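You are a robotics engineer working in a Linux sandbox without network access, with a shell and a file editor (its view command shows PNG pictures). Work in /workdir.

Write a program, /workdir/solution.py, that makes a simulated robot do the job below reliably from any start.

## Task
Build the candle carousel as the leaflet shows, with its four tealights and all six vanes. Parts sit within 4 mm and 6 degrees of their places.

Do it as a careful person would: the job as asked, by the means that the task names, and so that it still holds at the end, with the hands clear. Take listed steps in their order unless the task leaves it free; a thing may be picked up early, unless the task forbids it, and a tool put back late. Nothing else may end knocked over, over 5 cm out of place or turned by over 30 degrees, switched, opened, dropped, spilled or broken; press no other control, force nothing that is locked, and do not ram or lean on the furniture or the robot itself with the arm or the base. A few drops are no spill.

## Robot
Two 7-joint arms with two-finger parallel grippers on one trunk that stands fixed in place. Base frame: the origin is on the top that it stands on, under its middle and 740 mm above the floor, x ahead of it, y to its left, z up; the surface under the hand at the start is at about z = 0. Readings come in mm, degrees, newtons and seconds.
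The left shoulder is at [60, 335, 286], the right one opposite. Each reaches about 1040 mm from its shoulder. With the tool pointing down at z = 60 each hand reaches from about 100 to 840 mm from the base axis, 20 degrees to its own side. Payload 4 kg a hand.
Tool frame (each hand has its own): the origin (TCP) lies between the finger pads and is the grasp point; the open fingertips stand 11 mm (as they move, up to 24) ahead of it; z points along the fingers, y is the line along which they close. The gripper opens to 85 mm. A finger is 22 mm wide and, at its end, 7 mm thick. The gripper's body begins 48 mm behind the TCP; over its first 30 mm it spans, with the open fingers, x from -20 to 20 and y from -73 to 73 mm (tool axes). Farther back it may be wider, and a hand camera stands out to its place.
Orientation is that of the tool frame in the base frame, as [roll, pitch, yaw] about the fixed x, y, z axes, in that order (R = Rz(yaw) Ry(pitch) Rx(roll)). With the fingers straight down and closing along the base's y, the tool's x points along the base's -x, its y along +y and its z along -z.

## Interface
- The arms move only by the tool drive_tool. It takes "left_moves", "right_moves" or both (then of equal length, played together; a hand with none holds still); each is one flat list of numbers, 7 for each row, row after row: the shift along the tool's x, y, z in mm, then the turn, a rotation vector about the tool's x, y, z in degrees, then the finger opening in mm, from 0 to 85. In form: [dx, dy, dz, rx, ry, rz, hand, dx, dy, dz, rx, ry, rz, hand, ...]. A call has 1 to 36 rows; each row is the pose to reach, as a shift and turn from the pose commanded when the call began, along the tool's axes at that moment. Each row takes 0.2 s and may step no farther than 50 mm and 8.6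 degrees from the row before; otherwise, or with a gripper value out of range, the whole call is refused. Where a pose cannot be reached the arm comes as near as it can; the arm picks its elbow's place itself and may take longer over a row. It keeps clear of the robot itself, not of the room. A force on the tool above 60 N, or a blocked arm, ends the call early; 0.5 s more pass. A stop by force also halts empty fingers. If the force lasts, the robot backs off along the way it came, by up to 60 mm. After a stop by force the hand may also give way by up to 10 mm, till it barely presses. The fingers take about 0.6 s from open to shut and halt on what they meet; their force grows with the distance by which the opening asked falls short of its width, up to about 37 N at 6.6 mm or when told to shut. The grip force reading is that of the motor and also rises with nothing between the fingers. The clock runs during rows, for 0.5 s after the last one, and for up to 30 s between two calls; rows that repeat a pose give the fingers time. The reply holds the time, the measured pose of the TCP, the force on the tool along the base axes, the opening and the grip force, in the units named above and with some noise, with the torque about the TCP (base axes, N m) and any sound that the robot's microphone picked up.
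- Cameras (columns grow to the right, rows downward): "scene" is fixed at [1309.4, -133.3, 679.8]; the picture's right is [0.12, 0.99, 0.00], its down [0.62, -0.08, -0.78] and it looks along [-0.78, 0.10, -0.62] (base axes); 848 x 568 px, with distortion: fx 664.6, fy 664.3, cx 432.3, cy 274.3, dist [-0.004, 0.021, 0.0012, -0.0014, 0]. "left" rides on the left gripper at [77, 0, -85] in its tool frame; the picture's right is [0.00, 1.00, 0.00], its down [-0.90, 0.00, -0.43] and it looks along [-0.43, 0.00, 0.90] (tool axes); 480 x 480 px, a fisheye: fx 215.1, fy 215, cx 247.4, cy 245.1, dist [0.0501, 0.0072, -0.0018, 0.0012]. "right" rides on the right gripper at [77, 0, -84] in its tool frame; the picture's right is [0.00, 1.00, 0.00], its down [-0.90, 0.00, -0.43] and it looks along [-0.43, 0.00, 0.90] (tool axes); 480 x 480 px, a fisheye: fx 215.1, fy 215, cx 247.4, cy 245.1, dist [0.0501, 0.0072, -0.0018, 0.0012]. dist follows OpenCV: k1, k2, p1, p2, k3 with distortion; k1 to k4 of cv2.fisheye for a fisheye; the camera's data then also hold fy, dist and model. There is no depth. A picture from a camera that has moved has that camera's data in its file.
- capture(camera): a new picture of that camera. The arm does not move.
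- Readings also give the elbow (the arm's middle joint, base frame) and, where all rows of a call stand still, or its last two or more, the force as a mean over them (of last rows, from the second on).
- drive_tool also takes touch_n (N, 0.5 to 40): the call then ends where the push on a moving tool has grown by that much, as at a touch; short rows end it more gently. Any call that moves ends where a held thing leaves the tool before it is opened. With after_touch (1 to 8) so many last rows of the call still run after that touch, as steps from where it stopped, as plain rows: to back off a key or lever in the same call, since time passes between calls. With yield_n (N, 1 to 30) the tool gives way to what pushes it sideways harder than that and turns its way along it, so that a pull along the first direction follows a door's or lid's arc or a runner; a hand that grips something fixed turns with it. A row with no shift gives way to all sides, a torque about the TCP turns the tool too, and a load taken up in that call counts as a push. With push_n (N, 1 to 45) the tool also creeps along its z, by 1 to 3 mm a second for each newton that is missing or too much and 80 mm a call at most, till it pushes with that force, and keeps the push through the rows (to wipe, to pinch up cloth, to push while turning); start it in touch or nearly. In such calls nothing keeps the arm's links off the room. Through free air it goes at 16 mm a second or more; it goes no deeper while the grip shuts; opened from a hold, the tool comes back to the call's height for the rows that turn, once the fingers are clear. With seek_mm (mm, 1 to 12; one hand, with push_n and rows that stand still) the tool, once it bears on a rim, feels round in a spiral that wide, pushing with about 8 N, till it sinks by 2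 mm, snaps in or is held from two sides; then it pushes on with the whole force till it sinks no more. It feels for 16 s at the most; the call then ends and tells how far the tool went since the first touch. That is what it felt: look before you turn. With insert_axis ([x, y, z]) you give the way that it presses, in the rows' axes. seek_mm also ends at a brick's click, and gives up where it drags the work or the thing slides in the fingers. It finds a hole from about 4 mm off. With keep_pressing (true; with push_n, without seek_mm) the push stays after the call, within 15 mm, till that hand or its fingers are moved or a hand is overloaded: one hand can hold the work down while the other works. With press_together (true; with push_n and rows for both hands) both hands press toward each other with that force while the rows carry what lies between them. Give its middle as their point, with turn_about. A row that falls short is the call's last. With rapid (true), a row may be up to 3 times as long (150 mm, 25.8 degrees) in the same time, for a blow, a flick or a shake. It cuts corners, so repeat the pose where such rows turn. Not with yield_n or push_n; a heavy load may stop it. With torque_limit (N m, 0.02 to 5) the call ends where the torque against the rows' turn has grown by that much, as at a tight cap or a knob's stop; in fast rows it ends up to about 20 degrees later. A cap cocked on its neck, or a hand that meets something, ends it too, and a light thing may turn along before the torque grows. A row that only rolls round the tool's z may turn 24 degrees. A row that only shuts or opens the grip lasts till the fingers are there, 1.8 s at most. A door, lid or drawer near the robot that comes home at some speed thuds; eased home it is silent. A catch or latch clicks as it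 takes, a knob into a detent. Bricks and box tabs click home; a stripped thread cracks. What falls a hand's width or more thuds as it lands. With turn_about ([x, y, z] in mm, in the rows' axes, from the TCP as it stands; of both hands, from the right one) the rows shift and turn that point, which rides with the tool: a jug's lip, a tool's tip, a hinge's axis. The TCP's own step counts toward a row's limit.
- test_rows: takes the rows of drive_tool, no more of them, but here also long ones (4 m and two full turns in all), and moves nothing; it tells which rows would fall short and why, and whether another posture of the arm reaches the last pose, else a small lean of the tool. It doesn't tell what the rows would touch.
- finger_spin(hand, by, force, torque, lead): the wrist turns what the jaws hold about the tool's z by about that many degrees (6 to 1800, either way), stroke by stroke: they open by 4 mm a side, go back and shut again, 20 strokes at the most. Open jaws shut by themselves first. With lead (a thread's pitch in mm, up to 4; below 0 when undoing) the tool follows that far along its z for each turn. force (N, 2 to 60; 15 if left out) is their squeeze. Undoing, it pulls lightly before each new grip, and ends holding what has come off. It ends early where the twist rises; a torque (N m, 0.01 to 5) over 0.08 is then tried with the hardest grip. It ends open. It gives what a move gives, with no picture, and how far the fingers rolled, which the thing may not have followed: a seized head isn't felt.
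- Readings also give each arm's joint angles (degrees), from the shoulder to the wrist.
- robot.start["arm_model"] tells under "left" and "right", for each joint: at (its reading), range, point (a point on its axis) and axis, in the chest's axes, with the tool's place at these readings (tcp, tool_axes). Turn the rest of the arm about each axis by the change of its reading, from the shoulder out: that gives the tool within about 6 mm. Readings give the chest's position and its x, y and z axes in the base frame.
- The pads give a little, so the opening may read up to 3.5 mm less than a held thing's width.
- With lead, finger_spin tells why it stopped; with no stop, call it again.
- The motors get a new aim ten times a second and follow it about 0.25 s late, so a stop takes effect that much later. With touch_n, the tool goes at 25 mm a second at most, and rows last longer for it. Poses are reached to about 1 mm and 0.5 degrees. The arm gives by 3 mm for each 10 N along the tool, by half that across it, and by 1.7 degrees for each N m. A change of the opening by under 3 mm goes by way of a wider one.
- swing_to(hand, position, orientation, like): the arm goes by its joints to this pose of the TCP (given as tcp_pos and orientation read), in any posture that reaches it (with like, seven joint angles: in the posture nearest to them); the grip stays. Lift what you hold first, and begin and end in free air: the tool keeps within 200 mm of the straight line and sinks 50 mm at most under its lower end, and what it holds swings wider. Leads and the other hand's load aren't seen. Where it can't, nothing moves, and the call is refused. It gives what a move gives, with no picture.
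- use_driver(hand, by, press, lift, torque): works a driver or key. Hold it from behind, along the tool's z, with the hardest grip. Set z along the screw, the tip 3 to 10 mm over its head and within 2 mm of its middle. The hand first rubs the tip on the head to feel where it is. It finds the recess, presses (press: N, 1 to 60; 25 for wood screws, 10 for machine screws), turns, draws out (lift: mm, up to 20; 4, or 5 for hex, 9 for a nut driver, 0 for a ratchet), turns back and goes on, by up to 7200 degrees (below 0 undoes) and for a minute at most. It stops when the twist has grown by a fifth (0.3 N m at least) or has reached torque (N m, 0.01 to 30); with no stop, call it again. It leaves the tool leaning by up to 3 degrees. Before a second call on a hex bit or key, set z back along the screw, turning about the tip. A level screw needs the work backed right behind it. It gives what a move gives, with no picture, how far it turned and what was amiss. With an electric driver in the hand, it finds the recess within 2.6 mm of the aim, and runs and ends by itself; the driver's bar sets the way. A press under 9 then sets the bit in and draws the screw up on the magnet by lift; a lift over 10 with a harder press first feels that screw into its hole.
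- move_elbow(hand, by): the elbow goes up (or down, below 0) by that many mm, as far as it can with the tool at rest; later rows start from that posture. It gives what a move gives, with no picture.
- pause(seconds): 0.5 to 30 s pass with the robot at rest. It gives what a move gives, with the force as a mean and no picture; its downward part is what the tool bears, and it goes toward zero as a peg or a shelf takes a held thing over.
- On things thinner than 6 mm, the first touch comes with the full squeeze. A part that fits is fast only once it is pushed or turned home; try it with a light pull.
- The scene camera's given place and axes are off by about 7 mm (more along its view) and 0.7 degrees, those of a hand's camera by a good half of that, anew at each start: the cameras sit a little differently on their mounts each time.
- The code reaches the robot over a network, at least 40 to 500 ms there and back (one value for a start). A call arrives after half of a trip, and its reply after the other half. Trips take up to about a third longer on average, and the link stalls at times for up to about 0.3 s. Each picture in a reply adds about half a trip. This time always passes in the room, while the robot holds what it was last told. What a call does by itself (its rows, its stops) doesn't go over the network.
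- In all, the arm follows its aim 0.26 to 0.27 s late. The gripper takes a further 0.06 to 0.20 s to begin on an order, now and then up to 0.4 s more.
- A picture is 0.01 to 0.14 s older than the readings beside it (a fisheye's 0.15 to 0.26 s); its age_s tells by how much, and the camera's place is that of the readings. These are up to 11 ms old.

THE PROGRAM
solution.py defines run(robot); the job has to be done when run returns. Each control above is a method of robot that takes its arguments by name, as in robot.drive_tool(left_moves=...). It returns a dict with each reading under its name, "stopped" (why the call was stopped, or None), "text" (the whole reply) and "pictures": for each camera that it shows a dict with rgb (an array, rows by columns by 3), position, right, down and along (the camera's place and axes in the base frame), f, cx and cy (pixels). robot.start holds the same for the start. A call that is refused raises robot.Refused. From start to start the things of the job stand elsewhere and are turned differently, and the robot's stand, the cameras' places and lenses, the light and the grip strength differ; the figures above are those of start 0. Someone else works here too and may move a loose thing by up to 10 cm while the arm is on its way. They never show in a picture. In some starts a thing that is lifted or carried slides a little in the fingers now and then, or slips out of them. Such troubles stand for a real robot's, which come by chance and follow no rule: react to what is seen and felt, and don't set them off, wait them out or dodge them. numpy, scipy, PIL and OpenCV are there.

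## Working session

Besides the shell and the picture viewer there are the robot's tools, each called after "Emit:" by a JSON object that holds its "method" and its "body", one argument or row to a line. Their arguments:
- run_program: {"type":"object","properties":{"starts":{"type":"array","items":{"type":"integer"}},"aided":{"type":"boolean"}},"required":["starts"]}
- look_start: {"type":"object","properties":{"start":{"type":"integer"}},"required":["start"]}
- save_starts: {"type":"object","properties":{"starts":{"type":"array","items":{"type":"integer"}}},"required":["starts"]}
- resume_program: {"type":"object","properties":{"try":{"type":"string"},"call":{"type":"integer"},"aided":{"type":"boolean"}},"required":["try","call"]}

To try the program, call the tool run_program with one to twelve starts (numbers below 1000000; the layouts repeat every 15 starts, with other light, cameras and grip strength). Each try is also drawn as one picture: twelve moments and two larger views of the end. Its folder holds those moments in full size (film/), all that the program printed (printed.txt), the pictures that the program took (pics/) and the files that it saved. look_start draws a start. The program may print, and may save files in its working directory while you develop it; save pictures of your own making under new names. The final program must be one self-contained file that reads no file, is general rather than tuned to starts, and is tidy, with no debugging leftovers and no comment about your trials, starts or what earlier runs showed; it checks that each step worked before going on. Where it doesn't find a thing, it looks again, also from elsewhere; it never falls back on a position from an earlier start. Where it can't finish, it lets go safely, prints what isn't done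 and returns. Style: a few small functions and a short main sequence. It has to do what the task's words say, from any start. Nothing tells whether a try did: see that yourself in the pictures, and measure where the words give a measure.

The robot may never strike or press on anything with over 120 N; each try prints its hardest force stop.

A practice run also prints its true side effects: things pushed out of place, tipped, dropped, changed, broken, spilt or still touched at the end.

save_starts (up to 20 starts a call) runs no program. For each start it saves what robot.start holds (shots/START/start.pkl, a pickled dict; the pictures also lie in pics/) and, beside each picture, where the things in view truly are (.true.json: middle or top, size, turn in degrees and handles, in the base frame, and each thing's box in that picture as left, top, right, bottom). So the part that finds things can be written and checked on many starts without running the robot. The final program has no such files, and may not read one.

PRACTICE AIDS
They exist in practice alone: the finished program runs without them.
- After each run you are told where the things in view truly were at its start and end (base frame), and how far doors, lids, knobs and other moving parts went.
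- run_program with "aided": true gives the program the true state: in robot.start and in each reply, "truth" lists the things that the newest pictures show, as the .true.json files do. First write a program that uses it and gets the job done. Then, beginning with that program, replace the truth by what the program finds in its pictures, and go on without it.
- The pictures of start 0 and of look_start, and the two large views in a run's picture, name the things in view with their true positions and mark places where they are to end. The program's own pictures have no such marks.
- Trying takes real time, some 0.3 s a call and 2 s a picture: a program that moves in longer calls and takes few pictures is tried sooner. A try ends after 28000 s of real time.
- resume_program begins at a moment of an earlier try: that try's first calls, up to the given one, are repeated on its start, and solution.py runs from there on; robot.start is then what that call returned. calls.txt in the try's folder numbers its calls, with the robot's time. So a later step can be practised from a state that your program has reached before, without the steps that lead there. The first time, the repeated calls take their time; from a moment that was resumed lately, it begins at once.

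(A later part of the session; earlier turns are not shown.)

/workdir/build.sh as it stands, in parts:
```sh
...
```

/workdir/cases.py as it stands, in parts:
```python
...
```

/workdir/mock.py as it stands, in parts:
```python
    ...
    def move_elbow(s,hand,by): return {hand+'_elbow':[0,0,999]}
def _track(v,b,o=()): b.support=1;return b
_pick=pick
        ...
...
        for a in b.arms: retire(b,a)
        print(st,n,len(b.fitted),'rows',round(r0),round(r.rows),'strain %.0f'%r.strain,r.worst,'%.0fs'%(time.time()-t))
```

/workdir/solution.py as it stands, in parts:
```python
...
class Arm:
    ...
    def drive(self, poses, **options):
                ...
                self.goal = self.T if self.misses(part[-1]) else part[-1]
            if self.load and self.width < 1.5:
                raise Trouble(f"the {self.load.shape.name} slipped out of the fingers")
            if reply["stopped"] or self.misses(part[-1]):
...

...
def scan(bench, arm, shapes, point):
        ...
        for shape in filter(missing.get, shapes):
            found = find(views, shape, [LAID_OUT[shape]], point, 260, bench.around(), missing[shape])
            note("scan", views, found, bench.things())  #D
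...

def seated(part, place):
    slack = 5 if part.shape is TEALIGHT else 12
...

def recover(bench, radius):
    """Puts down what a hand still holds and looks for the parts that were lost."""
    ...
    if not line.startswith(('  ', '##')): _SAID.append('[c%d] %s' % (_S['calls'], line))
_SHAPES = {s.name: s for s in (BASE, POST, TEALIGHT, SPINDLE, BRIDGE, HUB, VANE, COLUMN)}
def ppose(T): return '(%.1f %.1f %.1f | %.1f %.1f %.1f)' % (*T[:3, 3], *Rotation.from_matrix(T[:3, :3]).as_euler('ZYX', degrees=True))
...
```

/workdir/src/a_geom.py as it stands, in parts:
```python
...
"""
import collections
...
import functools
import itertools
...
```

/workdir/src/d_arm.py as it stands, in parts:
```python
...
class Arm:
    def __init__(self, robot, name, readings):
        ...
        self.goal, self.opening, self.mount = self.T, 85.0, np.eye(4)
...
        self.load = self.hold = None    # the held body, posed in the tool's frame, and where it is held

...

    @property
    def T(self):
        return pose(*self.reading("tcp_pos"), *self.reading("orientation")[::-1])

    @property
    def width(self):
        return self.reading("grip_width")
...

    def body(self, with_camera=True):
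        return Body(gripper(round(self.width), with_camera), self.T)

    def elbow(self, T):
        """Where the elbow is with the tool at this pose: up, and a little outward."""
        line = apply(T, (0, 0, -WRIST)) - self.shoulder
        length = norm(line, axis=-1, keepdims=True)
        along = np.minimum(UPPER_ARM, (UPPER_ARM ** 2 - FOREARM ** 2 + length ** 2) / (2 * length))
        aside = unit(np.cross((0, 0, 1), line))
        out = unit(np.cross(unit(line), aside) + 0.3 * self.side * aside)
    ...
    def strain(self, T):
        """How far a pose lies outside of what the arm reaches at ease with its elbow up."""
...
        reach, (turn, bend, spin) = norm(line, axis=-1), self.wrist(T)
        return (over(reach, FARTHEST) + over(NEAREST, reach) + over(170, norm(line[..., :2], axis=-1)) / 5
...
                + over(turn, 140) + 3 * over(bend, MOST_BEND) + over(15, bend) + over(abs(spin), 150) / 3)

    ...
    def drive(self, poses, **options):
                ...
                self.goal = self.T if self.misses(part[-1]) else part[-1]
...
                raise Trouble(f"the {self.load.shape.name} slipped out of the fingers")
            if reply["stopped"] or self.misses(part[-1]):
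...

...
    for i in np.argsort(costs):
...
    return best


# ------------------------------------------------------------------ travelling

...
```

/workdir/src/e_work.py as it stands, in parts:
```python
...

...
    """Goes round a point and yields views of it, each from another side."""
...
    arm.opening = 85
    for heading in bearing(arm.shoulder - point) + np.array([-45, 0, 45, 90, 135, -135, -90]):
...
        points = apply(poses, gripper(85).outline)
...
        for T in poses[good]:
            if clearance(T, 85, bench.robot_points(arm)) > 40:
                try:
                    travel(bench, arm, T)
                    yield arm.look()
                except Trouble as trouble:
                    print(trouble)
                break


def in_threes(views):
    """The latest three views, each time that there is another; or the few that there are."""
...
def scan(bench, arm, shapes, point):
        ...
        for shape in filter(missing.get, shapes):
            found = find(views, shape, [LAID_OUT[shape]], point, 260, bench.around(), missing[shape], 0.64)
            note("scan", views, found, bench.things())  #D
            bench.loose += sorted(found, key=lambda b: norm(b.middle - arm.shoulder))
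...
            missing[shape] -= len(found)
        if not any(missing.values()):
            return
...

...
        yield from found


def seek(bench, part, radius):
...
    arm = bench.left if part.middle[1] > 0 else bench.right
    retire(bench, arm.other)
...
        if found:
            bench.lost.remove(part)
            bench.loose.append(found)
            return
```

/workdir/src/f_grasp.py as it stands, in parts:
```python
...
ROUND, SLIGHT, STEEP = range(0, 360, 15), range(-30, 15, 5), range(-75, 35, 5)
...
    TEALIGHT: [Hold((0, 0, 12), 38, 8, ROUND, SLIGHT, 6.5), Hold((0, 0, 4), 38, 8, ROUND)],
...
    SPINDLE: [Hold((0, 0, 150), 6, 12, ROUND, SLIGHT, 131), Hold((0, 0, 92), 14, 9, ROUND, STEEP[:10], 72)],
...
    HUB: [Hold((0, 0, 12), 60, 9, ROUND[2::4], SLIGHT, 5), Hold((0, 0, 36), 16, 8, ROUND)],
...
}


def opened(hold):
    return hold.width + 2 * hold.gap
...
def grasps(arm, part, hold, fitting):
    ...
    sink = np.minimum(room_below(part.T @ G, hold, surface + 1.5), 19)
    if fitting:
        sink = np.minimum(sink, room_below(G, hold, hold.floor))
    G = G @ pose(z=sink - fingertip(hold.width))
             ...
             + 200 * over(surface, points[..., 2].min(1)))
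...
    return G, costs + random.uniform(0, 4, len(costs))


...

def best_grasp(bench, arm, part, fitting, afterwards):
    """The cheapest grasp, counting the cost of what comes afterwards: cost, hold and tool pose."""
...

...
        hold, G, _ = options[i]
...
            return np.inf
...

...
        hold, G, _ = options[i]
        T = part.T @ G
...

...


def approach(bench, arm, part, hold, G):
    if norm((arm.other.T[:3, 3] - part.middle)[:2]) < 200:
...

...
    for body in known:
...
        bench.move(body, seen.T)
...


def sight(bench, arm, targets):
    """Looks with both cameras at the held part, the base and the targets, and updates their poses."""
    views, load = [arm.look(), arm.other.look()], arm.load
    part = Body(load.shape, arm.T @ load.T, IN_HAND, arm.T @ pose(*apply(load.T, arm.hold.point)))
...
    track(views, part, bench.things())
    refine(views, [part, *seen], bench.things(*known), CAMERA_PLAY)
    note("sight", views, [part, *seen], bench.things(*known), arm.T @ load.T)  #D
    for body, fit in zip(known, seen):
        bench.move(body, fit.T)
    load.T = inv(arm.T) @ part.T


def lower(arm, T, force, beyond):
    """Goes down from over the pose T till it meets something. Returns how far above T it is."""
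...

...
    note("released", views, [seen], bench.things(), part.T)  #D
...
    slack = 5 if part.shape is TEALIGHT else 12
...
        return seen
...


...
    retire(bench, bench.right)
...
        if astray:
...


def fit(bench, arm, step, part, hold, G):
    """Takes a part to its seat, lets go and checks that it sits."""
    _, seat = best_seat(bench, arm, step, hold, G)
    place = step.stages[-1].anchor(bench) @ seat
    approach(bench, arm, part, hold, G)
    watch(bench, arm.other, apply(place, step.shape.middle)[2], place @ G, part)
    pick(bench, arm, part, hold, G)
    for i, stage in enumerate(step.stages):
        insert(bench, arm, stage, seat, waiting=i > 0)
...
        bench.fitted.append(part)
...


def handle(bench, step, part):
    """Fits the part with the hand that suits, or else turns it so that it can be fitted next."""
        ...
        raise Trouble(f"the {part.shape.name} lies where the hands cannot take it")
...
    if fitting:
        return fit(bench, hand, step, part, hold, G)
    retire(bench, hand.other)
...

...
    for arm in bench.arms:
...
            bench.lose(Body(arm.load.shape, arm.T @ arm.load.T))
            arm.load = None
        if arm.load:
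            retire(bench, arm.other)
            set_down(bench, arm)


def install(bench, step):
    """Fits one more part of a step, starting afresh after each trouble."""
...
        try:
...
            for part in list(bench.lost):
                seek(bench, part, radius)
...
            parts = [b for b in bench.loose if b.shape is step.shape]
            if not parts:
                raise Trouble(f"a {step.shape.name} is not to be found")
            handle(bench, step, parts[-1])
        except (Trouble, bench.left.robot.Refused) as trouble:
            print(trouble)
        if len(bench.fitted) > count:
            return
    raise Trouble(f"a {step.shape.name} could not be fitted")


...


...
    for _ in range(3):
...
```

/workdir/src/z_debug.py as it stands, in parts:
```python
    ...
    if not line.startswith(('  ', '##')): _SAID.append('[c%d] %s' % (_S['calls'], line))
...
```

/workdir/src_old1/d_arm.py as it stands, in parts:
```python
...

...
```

View /workdir/v/d8.png

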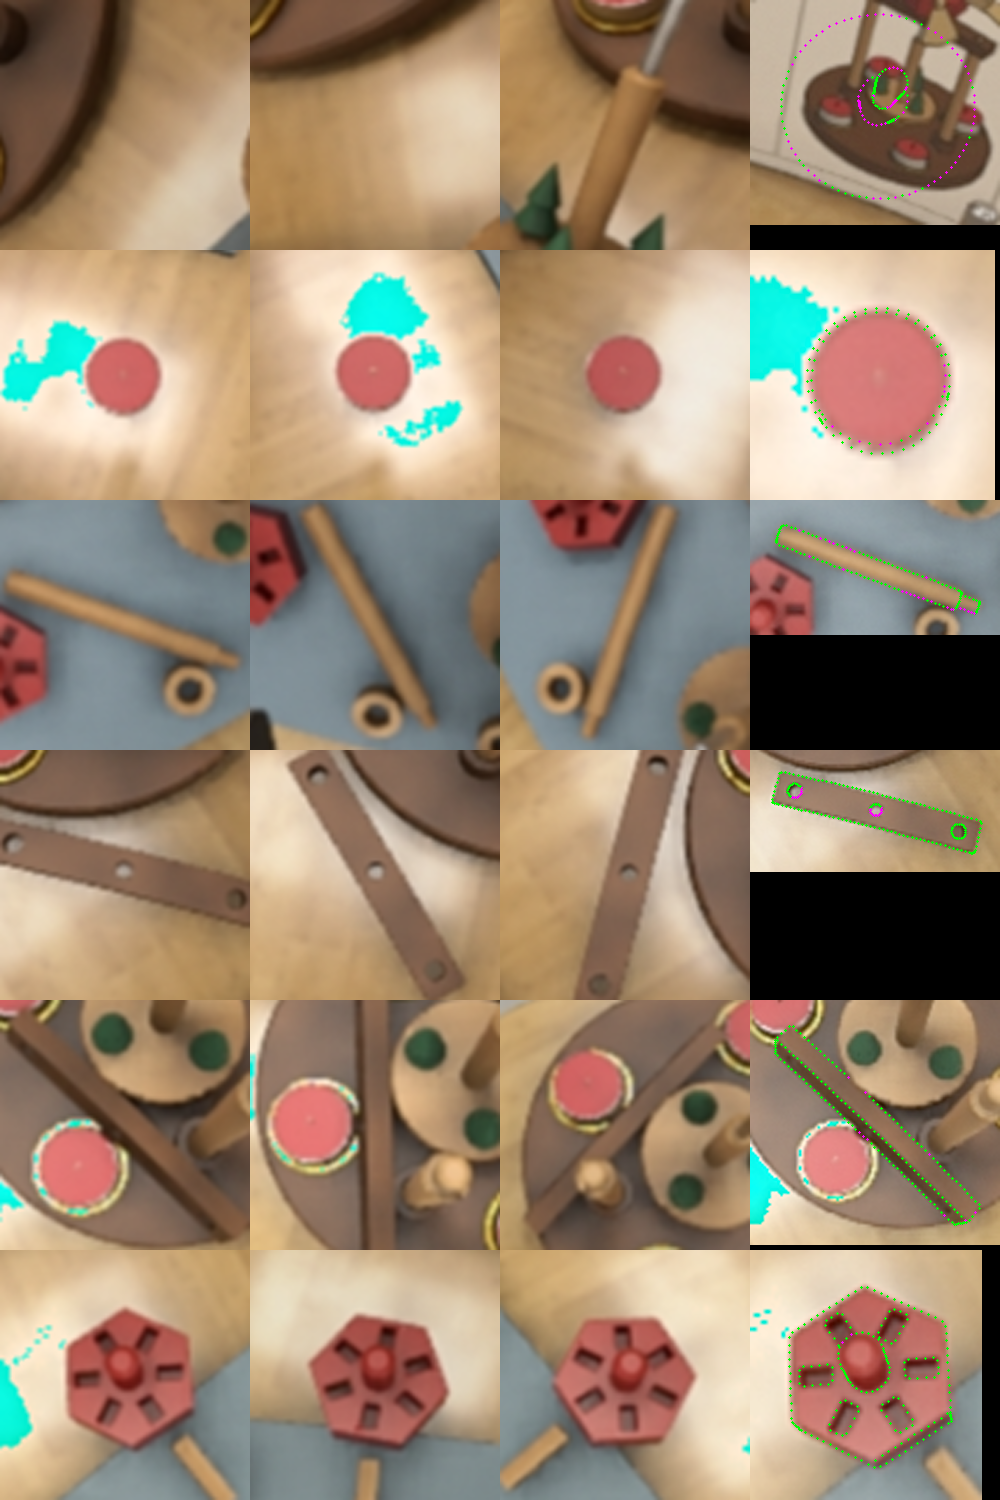

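```bash
cd /workdir; sed -i 's/v.rgb\[...,::-1\].astype/v.rgb[...,::-1].clip(0,255).astype/' cases.py; sed -i 's/view.rgb\[y0:y1,x0:x1,::-1\].astype/view.rgb[y0:y1,x0:x1,::-1].clip(0,255).astype/' dev.py; for f in runs/*/log.txt runs/*/printed.txt; do awk -v f=$f '/## DROP/{d=NR} /slipped out/{ if (NR-d>4 || d==0) print f": "p2"\n"f": "p1} {p2=p1;p1=$0}' $f; done 2>/dev/null | sed -E 's/ +/ /g' | cut -c1-260 | head -20
```

```text
runs/015_start9/log.txt: c120 t279/544 r n5 d[ -0. -0. -30.] p[ 628.4 -193. 68.2] o[59.9 0.1 -0.1] F[-0.7 -0.2 0.1] w37.9 j28,52,28,74,-26,59,-115 e540 
runs/015_start9/log.txt: c122 t283/550 r n15 d[-185.7 208.2 -21.2] p[543.2 66.4 88. ] o[130.5 0.1 0.1] F[-0.1 0.1 -0.2] w0.1 j45,54,13,61,-11,65,-81 e528 row 15: the held thing left the tool; the commanded pose is now the measured one 
runs/008_start0/printed.txt: stopped = self.drive(poses[1:-1] + [last @ twist(ease * k) for k in (0.25, 0.05, 0)])
runs/008_start0/printed.txt: File "solution.py", line 516, in drive
runs/008_start0/printed.txt: File "solution.py", line 516, in drive
runs/008_start0/printed.txt: raise Dropped(f"the {self.load.shape.name} slipped out of the fingers")
runs/009_start1/printed.txt: ~~~~~~~~~~^^^^^^^^^^^^^^^^^^^^^^^^^^^^^^^^^^^^^^^^^^^^^^^^^^^^^^^^^^^^^^^^^^^
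runs/009_start1/printed.txt: File "solution.py", line 519, in drive
runs/009_start1/printed.txt: File "solution.py", line 519, in drive
runs/009_start1/printed.txt: raise Dropped(f"the {self.load.shape.name} slipped out of the fingers")
runs/011_start5/printed.txt: stopped = self.drive(part)
runs/011_start5/printed.txt: File "solution.py", line 534, in drive
runs/011_start5/printed.txt: File "solution.py", line 534, in drive
runs/011_start5/printed.txt: raise Dropped(f"the {self.load.shape.name} slipped out of the fingers")
runs/015_start9/printed.txt: 
runs/015_start9/printed.txt: 
runs/016_start3/printed.txt: 
runs/016_start3/printed.txt: 
runs/016_start7/printed.txt: solution.py:1364: UserWarning: Gimbal lock detected. Setting third angle to zero since it is not possible to uniquely determine all angles.
runs/016_start7/printed.txt: handle(bench, step, parts[-1])
```

```bash
cd /workdir && cat > t.py <<'E'
from ed import *
sub('a_geom.py',("import collections\n","import collections\nimport contextlib\n"))
# arm
sub('d_arm.py',
("        self.other = None\n","        self.other, self.tried = None, []    # the grasps tried on the part in work\n"),
('''        line = apply(T, (0, 0, -WRIST)) - self.shoulder
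        reach, (turn, bend, spin) = norm(line, axis=-1), self.wrist(T)
        return (over(reach, FARTHEST) + over(NEAREST, reach) + over(170, norm(line[..., :2], axis=-1)) / 5
''','''        line, across = (apply(T, (0, 0, -WRIST)) - arm.shoulder for arm in (self, self.other))
        reach, (turn, bend, spin) = norm(line, axis=-1), self.wrist(T)
        return (over(reach, FARTHEST) + over(NEAREST, reach) + over(170, norm(line[..., :2], axis=-1)) / 5
                + over(320, norm(across[..., :2], axis=-1)) / 2
'''),
('''    def body(self, with_camera=True):
''','''    @property
    def slipped(self):
        return self.load is not None and abs(self.width - self.hold.width) > 4

    def body(self, with_camera=True):
'''),
("            if self.load and self.width < 1.5:\n","            if self.slipped:\n"),
)
between('d_arm.py','def cheapest(','# ------------------------------------------------------------------ travelling','''def cheapest(costs, *extras):
    """The least sum, up to 1000, of a known cost and extras that are dear to work out, and its index."""
    best = (1000, np.argmin(costs))
    for i in np.argsort(costs):
        total = costs[i]
        for extra in extras:
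            total += extra(i) if total < best[0] else 0
        best = min(best, (total, i))
    return best


''')
# work
between('e_work.py','def lookouts(','def in_threes','''def lookouts(bench, arm, point, close=False):
    """Goes round a point and yields views of it, each from another side."""
    point = np.array([*point[:2], 18])
    lean, distance = grid((20, 5, 35, -10), range(190 if close else 300, 400, 40)).T
    arm.opening = 85
    for heading in bearing(arm.shoulder - point) + np.array([-45, 0, 45, 90, 135, -135, -90]):
        poses = viewpoint(point, heading, distance, lean, -14)
        points = apply(poses, gripper(85).outline)
        floor = np.clip(bench.unknown(points), 0 if close else 190, 230)
        good = (arm.strain(poses) < 3) & (bench.headroom(points, 30) > 25) & (points[..., 2] > floor).all(1)
        for T in poses[good]:
            if clearance(T, 85, bench.robot_points(arm)) > 40:
                try:
                    travel(bench, arm, T)
                    yield arm.look()
                except Trouble as trouble:
                    print(trouble)
                break


''')
sub('e_work.py',
("point, 260, bench.around(), missing[shape])","point, 260, bench.around(), missing[shape], 0.64)"),
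("            missing[shape] -= len(found)\n","""            bench.holders += [Body(HOLDERS[shape], pose(*b.T[:2, 3], 0, bearing(b.T[:3, 0])))
                              for b in found if shape in HOLDERS]
            missing[shape] -= len(found)
"""))
between('e_work.py','def locate(',None,'''def locate(bench, arm, part, radius, close):
    """The best candidates for a part that lies in any way round its last known place."""
    for views in itertools.islice(in_threes(lookouts(bench, arm, part.middle, close)), 2):
        found = find(views, part.shape, [LAID_OUT[part.shape], *rests(part.shape)], part.middle, radius,
                     bench.around(part), *((1, 0.6) if close else (2, 0.5)), up=2, rock=3)
        note("locate", views, found, bench.things(part))  #D
        yield from found


def seek(bench, part, radius):
    """Looks for a lost part from afar, and then from close by while keeping clear of it."""
    arm = bench.left if part.middle[1] > 0 else bench.right
    retire(bench, arm.other)
    for hint in locate(bench, arm, part, radius, close=False):
        bench.loose.append(hint)
        found = next(locate(bench, arm, hint, 25, close=True), None)
        bench.loose.remove(hint)
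        if found:
            bench.lost.remove(part)
            bench.loose.append(found)
            return

''')
# grasping
between('f_grasp.py','HOLDS = {','def opened','''HOLDS = {    # the better ones first
    TEALIGHT: [Hold((0, 0, 12), 38, 8, ROUND, SLIGHT, 6.5), Hold((0, 0, 4), 38, 8, ROUND)],
    POST: [Hold((0, 0, z), 14, 10, ROUND, STEEP if z > 50 else (), z - 16) for z in (114, 70, 20)],
    SPINDLE: [Hold((0, 0, 150), 6, 12, ROUND, SLIGHT, 131), Hold((0, 0, 92), 14, 9, ROUND, STEEP[:10], 72)],
    BRIDGE: [Hold((x, 0, 6), width, 10, (0, 180), leans, 0, roll) for x in (0, 30, -30, 58, -58)
             for width, leans, roll in ((22, SLIGHT, 0), (12, (), 90))],
    HUB: [Hold((0, 0, 12), 60, 9, ROUND[2::4], SLIGHT, 5), Hold((0, 0, 36), 16, 8, ROUND)],
    VANE: [Hold((11, 0, 19), 7, 5, (0,), SLIGHT, 13.5), Hold((20, 0, 18), 12, 5, (0, 180), roll=90),
           Hold((62, 0, 18), 2.4, 6, (0, 180), roll=115), Hold((0, 0, 8), 7, 5, (0, 180)),
           Hold((22, 0, 18), 7, 5, (0, 180))],
}


''')
sub('f_grasp.py',
('''    return G, costs + random.uniform(0, 4, len(costs))
''','''    for change in (T - old for old in arm.tried):
        costs += (norm(change[:, :3, 3], axis=1) < 60) * (25 + 50 * (norm(change[:, :3, :3], axis=(1, 2)) < 0.7))
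    return G, costs + random.uniform(0, 4, len(costs))
'''))
between('f_grasp.py','def best_grasp(','def approach','''def best_grasp(bench, arm, part, fitting, afterwards):
    """The cheapest grasp, counting the cost of what comes afterwards: cost, hold and tool pose."""
    holds = [(hold._replace(gap=gap), 12 * min(rank, 3) * fitting + 40 * (gap == 3))
             for rank, hold in enumerate(HOLDS[part.shape]) if hold.leans or not fitting for gap in (hold.gap, 3)]
    options = [(hold, G, cost + extra) for hold, extra in holds for G, cost in zip(*grasps(arm, part, hold, fitting))]
    obstacles = bench.obstacles(part, *(b for b in bench.holders if norm((b.T - part.T)[:2, 3]) < 5))

    def room(i):
        hold, G, _ = options[i]
        if clearance(G, opened(hold), part.shape.points) < 1.5:
            return np.inf
        return cramp(part.T @ G, opened(hold), obstacles)

    def way_in(i):
        hold, G, _ = options[i]
        T = part.T @ G
        above, points = standoff(bench, T, hold), apply(T, gripper(opened(hold)).outline)
        line = shifted(T, np.linspace((0, 0, 0), (above - T)[:3, 3], 4)[1:])
        return (max(cramp(P, opened(hold), obstacles) for P in line) / 2 + 4 * arm.strain(above)
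                + 0.3 * over(bench.unknown(points), points[:, 2] + MAT).max())

    if not options:
        return np.inf, None, None
    cost, i = cheapest([cost for _, _, cost in options], room, way_in, lambda i: afterwards(*options[i][:2]))
    return cost, *options[i][:2]


''')
between('f_grasp.py','def sight(','def lower','''def follow(bench, views, shapes, others=()):
    """Updates the poses of the base and of the fitted parts of these shapes."""
    for body in [bench.base, *(b for b in bench.fitted if b.shape in shapes)]:
        seen = track(views, Body(body.shape, body.T, GIVES[body.shape]), [*others, *bench.things(body)])
        if body is bench.base and seen.support < 0.45:
            seen, *_ = find(views, BASE, [pose()], body.middle, 130, others) + [seen]
        bench.move(body, seen.T)
        yield body


def sight(bench, arm, targets):
    """Looks with both cameras at the held part, the base and the targets, and updates their poses."""
    views, load = [arm.look(), arm.other.look()], arm.load
    part = Body(load.shape, arm.T @ load.T, IN_HAND, arm.T @ pose(*apply(load.T, arm.hold.point)))
    known = list(follow(bench, views, targets, [part]))
    seen = [Body(body.shape, body.T, GIVES[body.shape]) for body in known]
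    track(views, part, bench.things())
    refine(views, [part, *seen], bench.things(*known), CAMERA_PLAY)
    note("sight", views, [part, *seen], bench.things(*known), arm.T @ load.T)  #D
    for body, fit in zip(known, seen):
        bench.move(body, fit.T)
    load.T = inv(arm.T) @ part.T


''')
sub('f_grasp.py',("        bench.move(body, seen.T)\n        yield body\n","        bench.move(body, seen.T)\n    return known\n"),
("    for body in [bench.base, *(b for b in bench.fitted if b.shape in shapes)]:\n","    known = [bench.base, *(b for b in bench.fitted if b.shape in shapes)]\n    for body in known:\n"),
("known = list(follow(bench, views, targets, [part]))","known = follow(bench, views, targets, [part])"))
between('f_grasp.py','def seated(','def handle','''def accept(bench, views, step, part):
    """Counts a part as fitted if the views show it in a seat. Returns it as it is seen otherwise."""
    give = GIVES[part.shape]
    seen = track(views, Body(part.shape, part.T, np.maximum(give, (1, 1, 1, 0, 0, 0))), bench.things())
    note("released", views, [seen], bench.things(), part.T)  #D
    place = min(step.stages[-1].anchor(bench) @ step.seats, key=lambda T: norm((T - seen.T)[:3, 3]))
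    slack = 5 if part.shape is TEALIGHT else 12
    if seen.support < 0.45 or norm((seen.T - place)[:3, 3]) > 4.5 or tilt(seen.T) > slack:
        return seen
    bench.fitted.append(seen if any(give[:3]) else Body(part.shape, place))


def inspect(bench, parts):
    """Looks at some fitted parts from three sides; those out of their seats count as loose or lost."""
    retire(bench, bench.right)
    views = list(itertools.islice(lookouts(bench, bench.left, bench.base.middle, close=True), 3))
    follow(bench, views, {POST, SPINDLE, HUB} - {part.shape for part in parts})
    note("inspect", views, [b for b in bench.things() if b not in parts and b not in bench.loose])  #D
    for part in parts:
        bench.fitted.remove(part)
        astray = accept(bench, views, next(step for step in STEPS if step.shape is part.shape), part)
        if astray:
            print(f"a {part.shape.name} does not sit right")
            (bench.loose if astray.support > 0.6 else bench.lost).append(astray)


def fit(bench, arm, step, part, hold, G):
    """Takes a part to its seat, lets go and checks that it sits."""
    _, seat = best_seat(bench, arm, step, hold, G)
    place = step.stages[-1].anchor(bench) @ seat
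    approach(bench, arm, part, hold, G)
    watch(bench, arm.other, apply(place, step.shape.middle)[2], place @ G, part)
    pick(bench, arm, part, hold, G)
    for i, stage in enumerate(step.stages):
        insert(bench, arm, stage, seat, waiting=i > 0)
    part = release(arm)
    if accept(bench, [arm.look(), arm.other.look()], step, part):
        print("second look")  #D
        bench.fitted.append(part)
        inspect(bench, [part])


''')
sub('f_grasp.py',("    if fitting:\n        return fit(","    hand.tried.append(part.T @ G)\n    if fitting:\n        return fit("))
between('f_grasp.py','def recover(',None,'''def unload(bench):
    """Puts down what a hand still holds; what has slipped out of it counts as lost."""
    for arm in bench.arms:
        if arm.slipped and arm.width > 3:
            arm.hold = arm.hold._replace(width=arm.width)
        if arm.slipped:
            bench.lose(Body(arm.load.shape, arm.T @ arm.load.T))
            arm.load = None
        if arm.load:
            retire(bench, arm.other)
            set_down(bench, arm)


def install(bench, step):
    """Fits one more part of a step, starting afresh after each trouble."""
    count, radius = len(bench.fitted), 160
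    bench.left.tried, bench.right.tried = [], []
    for _ in range(12):
        try:
            unload(bench)
            for part in list(bench.lost):
                seek(bench, part, radius)
            radius = min(radius + 80, 400) if bench.lost else 160
            parts = [b for b in bench.loose if b.shape is step.shape]
            if not parts:
                raise Trouble(f"a {step.shape.name} is not to be found")
            handle(bench, step, parts[-1])
        except (Trouble, bench.left.robot.Refused) as trouble:
            print(trouble)
        if len(bench.fitted) > count:
            return
    raise Trouble(f"a {step.shape.name} could not be fitted")


def unfinished(bench):
    return [step for step in STEPS if len(bench.placed(step.shape)) < COUNTS[step.shape]]


def assemble(bench):
    """Fits the parts in the leaflet's order, and again those that a last look finds out of place."""
    for _ in range(3):
        while unfinished(bench):
            install(bench, unfinished(bench)[0])
        inspect(bench, bench.placed(TEALIGHT) + bench.placed(VANE))
        if not unfinished(bench):
            return


def run(robot):
    bench = Bench(robot)
    try:
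        survey(bench)
        assemble(bench)
    except (Trouble, robot.Refused) as trouble:
        print(trouble)
    for arm in bench.arms:
        with contextlib.suppress(Trouble, robot.Refused):
            unload(bench)
            retire(bench, arm)
    for step in unfinished(bench):
        print(f"Not done: {COUNTS[step.shape] - len(bench.placed(step.shape))} x {step.shape.name} not fitted")
''')
# hooks
between('z_debug.py',"    true = [t for t in _unknown()","_run = run","""    true = [t for t in _unknown() if t['name'].endswith(part.shape.name)]
    if _DROPS and part in bench.lost and true:
        if true[0]['centre'][2] < -20: raise Trouble('on the floor')
        print('ASSISTED', part.shape.name)
        arm = bench.left if true[0]['centre'][1] > 0 else bench.right
        retire(bench, arm.other)
        for found in locate(bench, arm, Body(part.shape, shifted(part.T, true[0]['centre'] - part.middle)), 45, True):
            bench.lost.remove(part); bench.loose.append(found); break
""")
sub('z_debug.py',("_SHAPES = {s.name: s for s in (BASE, POST, TEALIGHT, SPINDLE, BRIDGE, HUB, VANE, COLUMN)}","for _k, _s in HOLDERS.items(): _s.name = 'h_' + _k.name\n_SHAPES = {s.name: s for s in (BASE, POST, TEALIGHT, SPINDLE, BRIDGE, HUB, VANE, COLUMN, *HOLDERS.values())}"))
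E
python3 t.py && sed -i 's/(190,230,270,310,350)/True/; s/^def _track(v,b,o=()): b.support=1;return b/def _track(v,b,o=()): b.support=1;return b/' mock.py && sed -i 's/        for a in b.arms: retire(b,a)/        inspect(b,b.placed(VANE))\n        for a in b.arms: retire(b,a)/' mock.py && (python3 mock.py 0 1 2 3 4 5 6 7 108 > m1.txt 2>&1 &) ; python3 mock.py 8 9 10 11 12 13 14 114 2>&1 | grep -v '^\[' ; sleep 45; grep -v '^\[' m1.txt
```

```text
8 15 15 rows 298 1867 strain 3 [] 22s
9 15 15 rows 310 1867 strain 2 [] 21s
10 15 15 rows 314 1834 strain 3 ['rvane 5 hand row10/15 n14'] 23s
11 15 15 rows 292 1817 strain 4 [] 20s
12 15 15 rows 294 1774 strain 5 [] 21s
13 15 15 rows 302 1824 strain 3 [] 20s
14 15 15 rows 340 1879 strain 9 [] 22s
114 15 15 rows 340 1875 strain 2 [] 22s
0 15 15 rows 305 1849 strain 3 [] 24s
1 15 15 rows 297 1911 strain 5 [] 23s
2 15 15 rows 294 1875 strain 3 [] 20s
3 15 15 rows 301 1784 strain 6 ['lspindle 9 hand row3/16 n6'] 20s
4 15 15 rows 294 1816 strain 1 [] 21s
5 15 15 rows 297 1836 strain 2 [] 19s
6 15 15 rows 300 1856 strain 2 [] 18s
7 15 15 rows 292 1906 strain 8 [] 20s
108 15 15 rows 334 1867 strain 9 [] 20s
```

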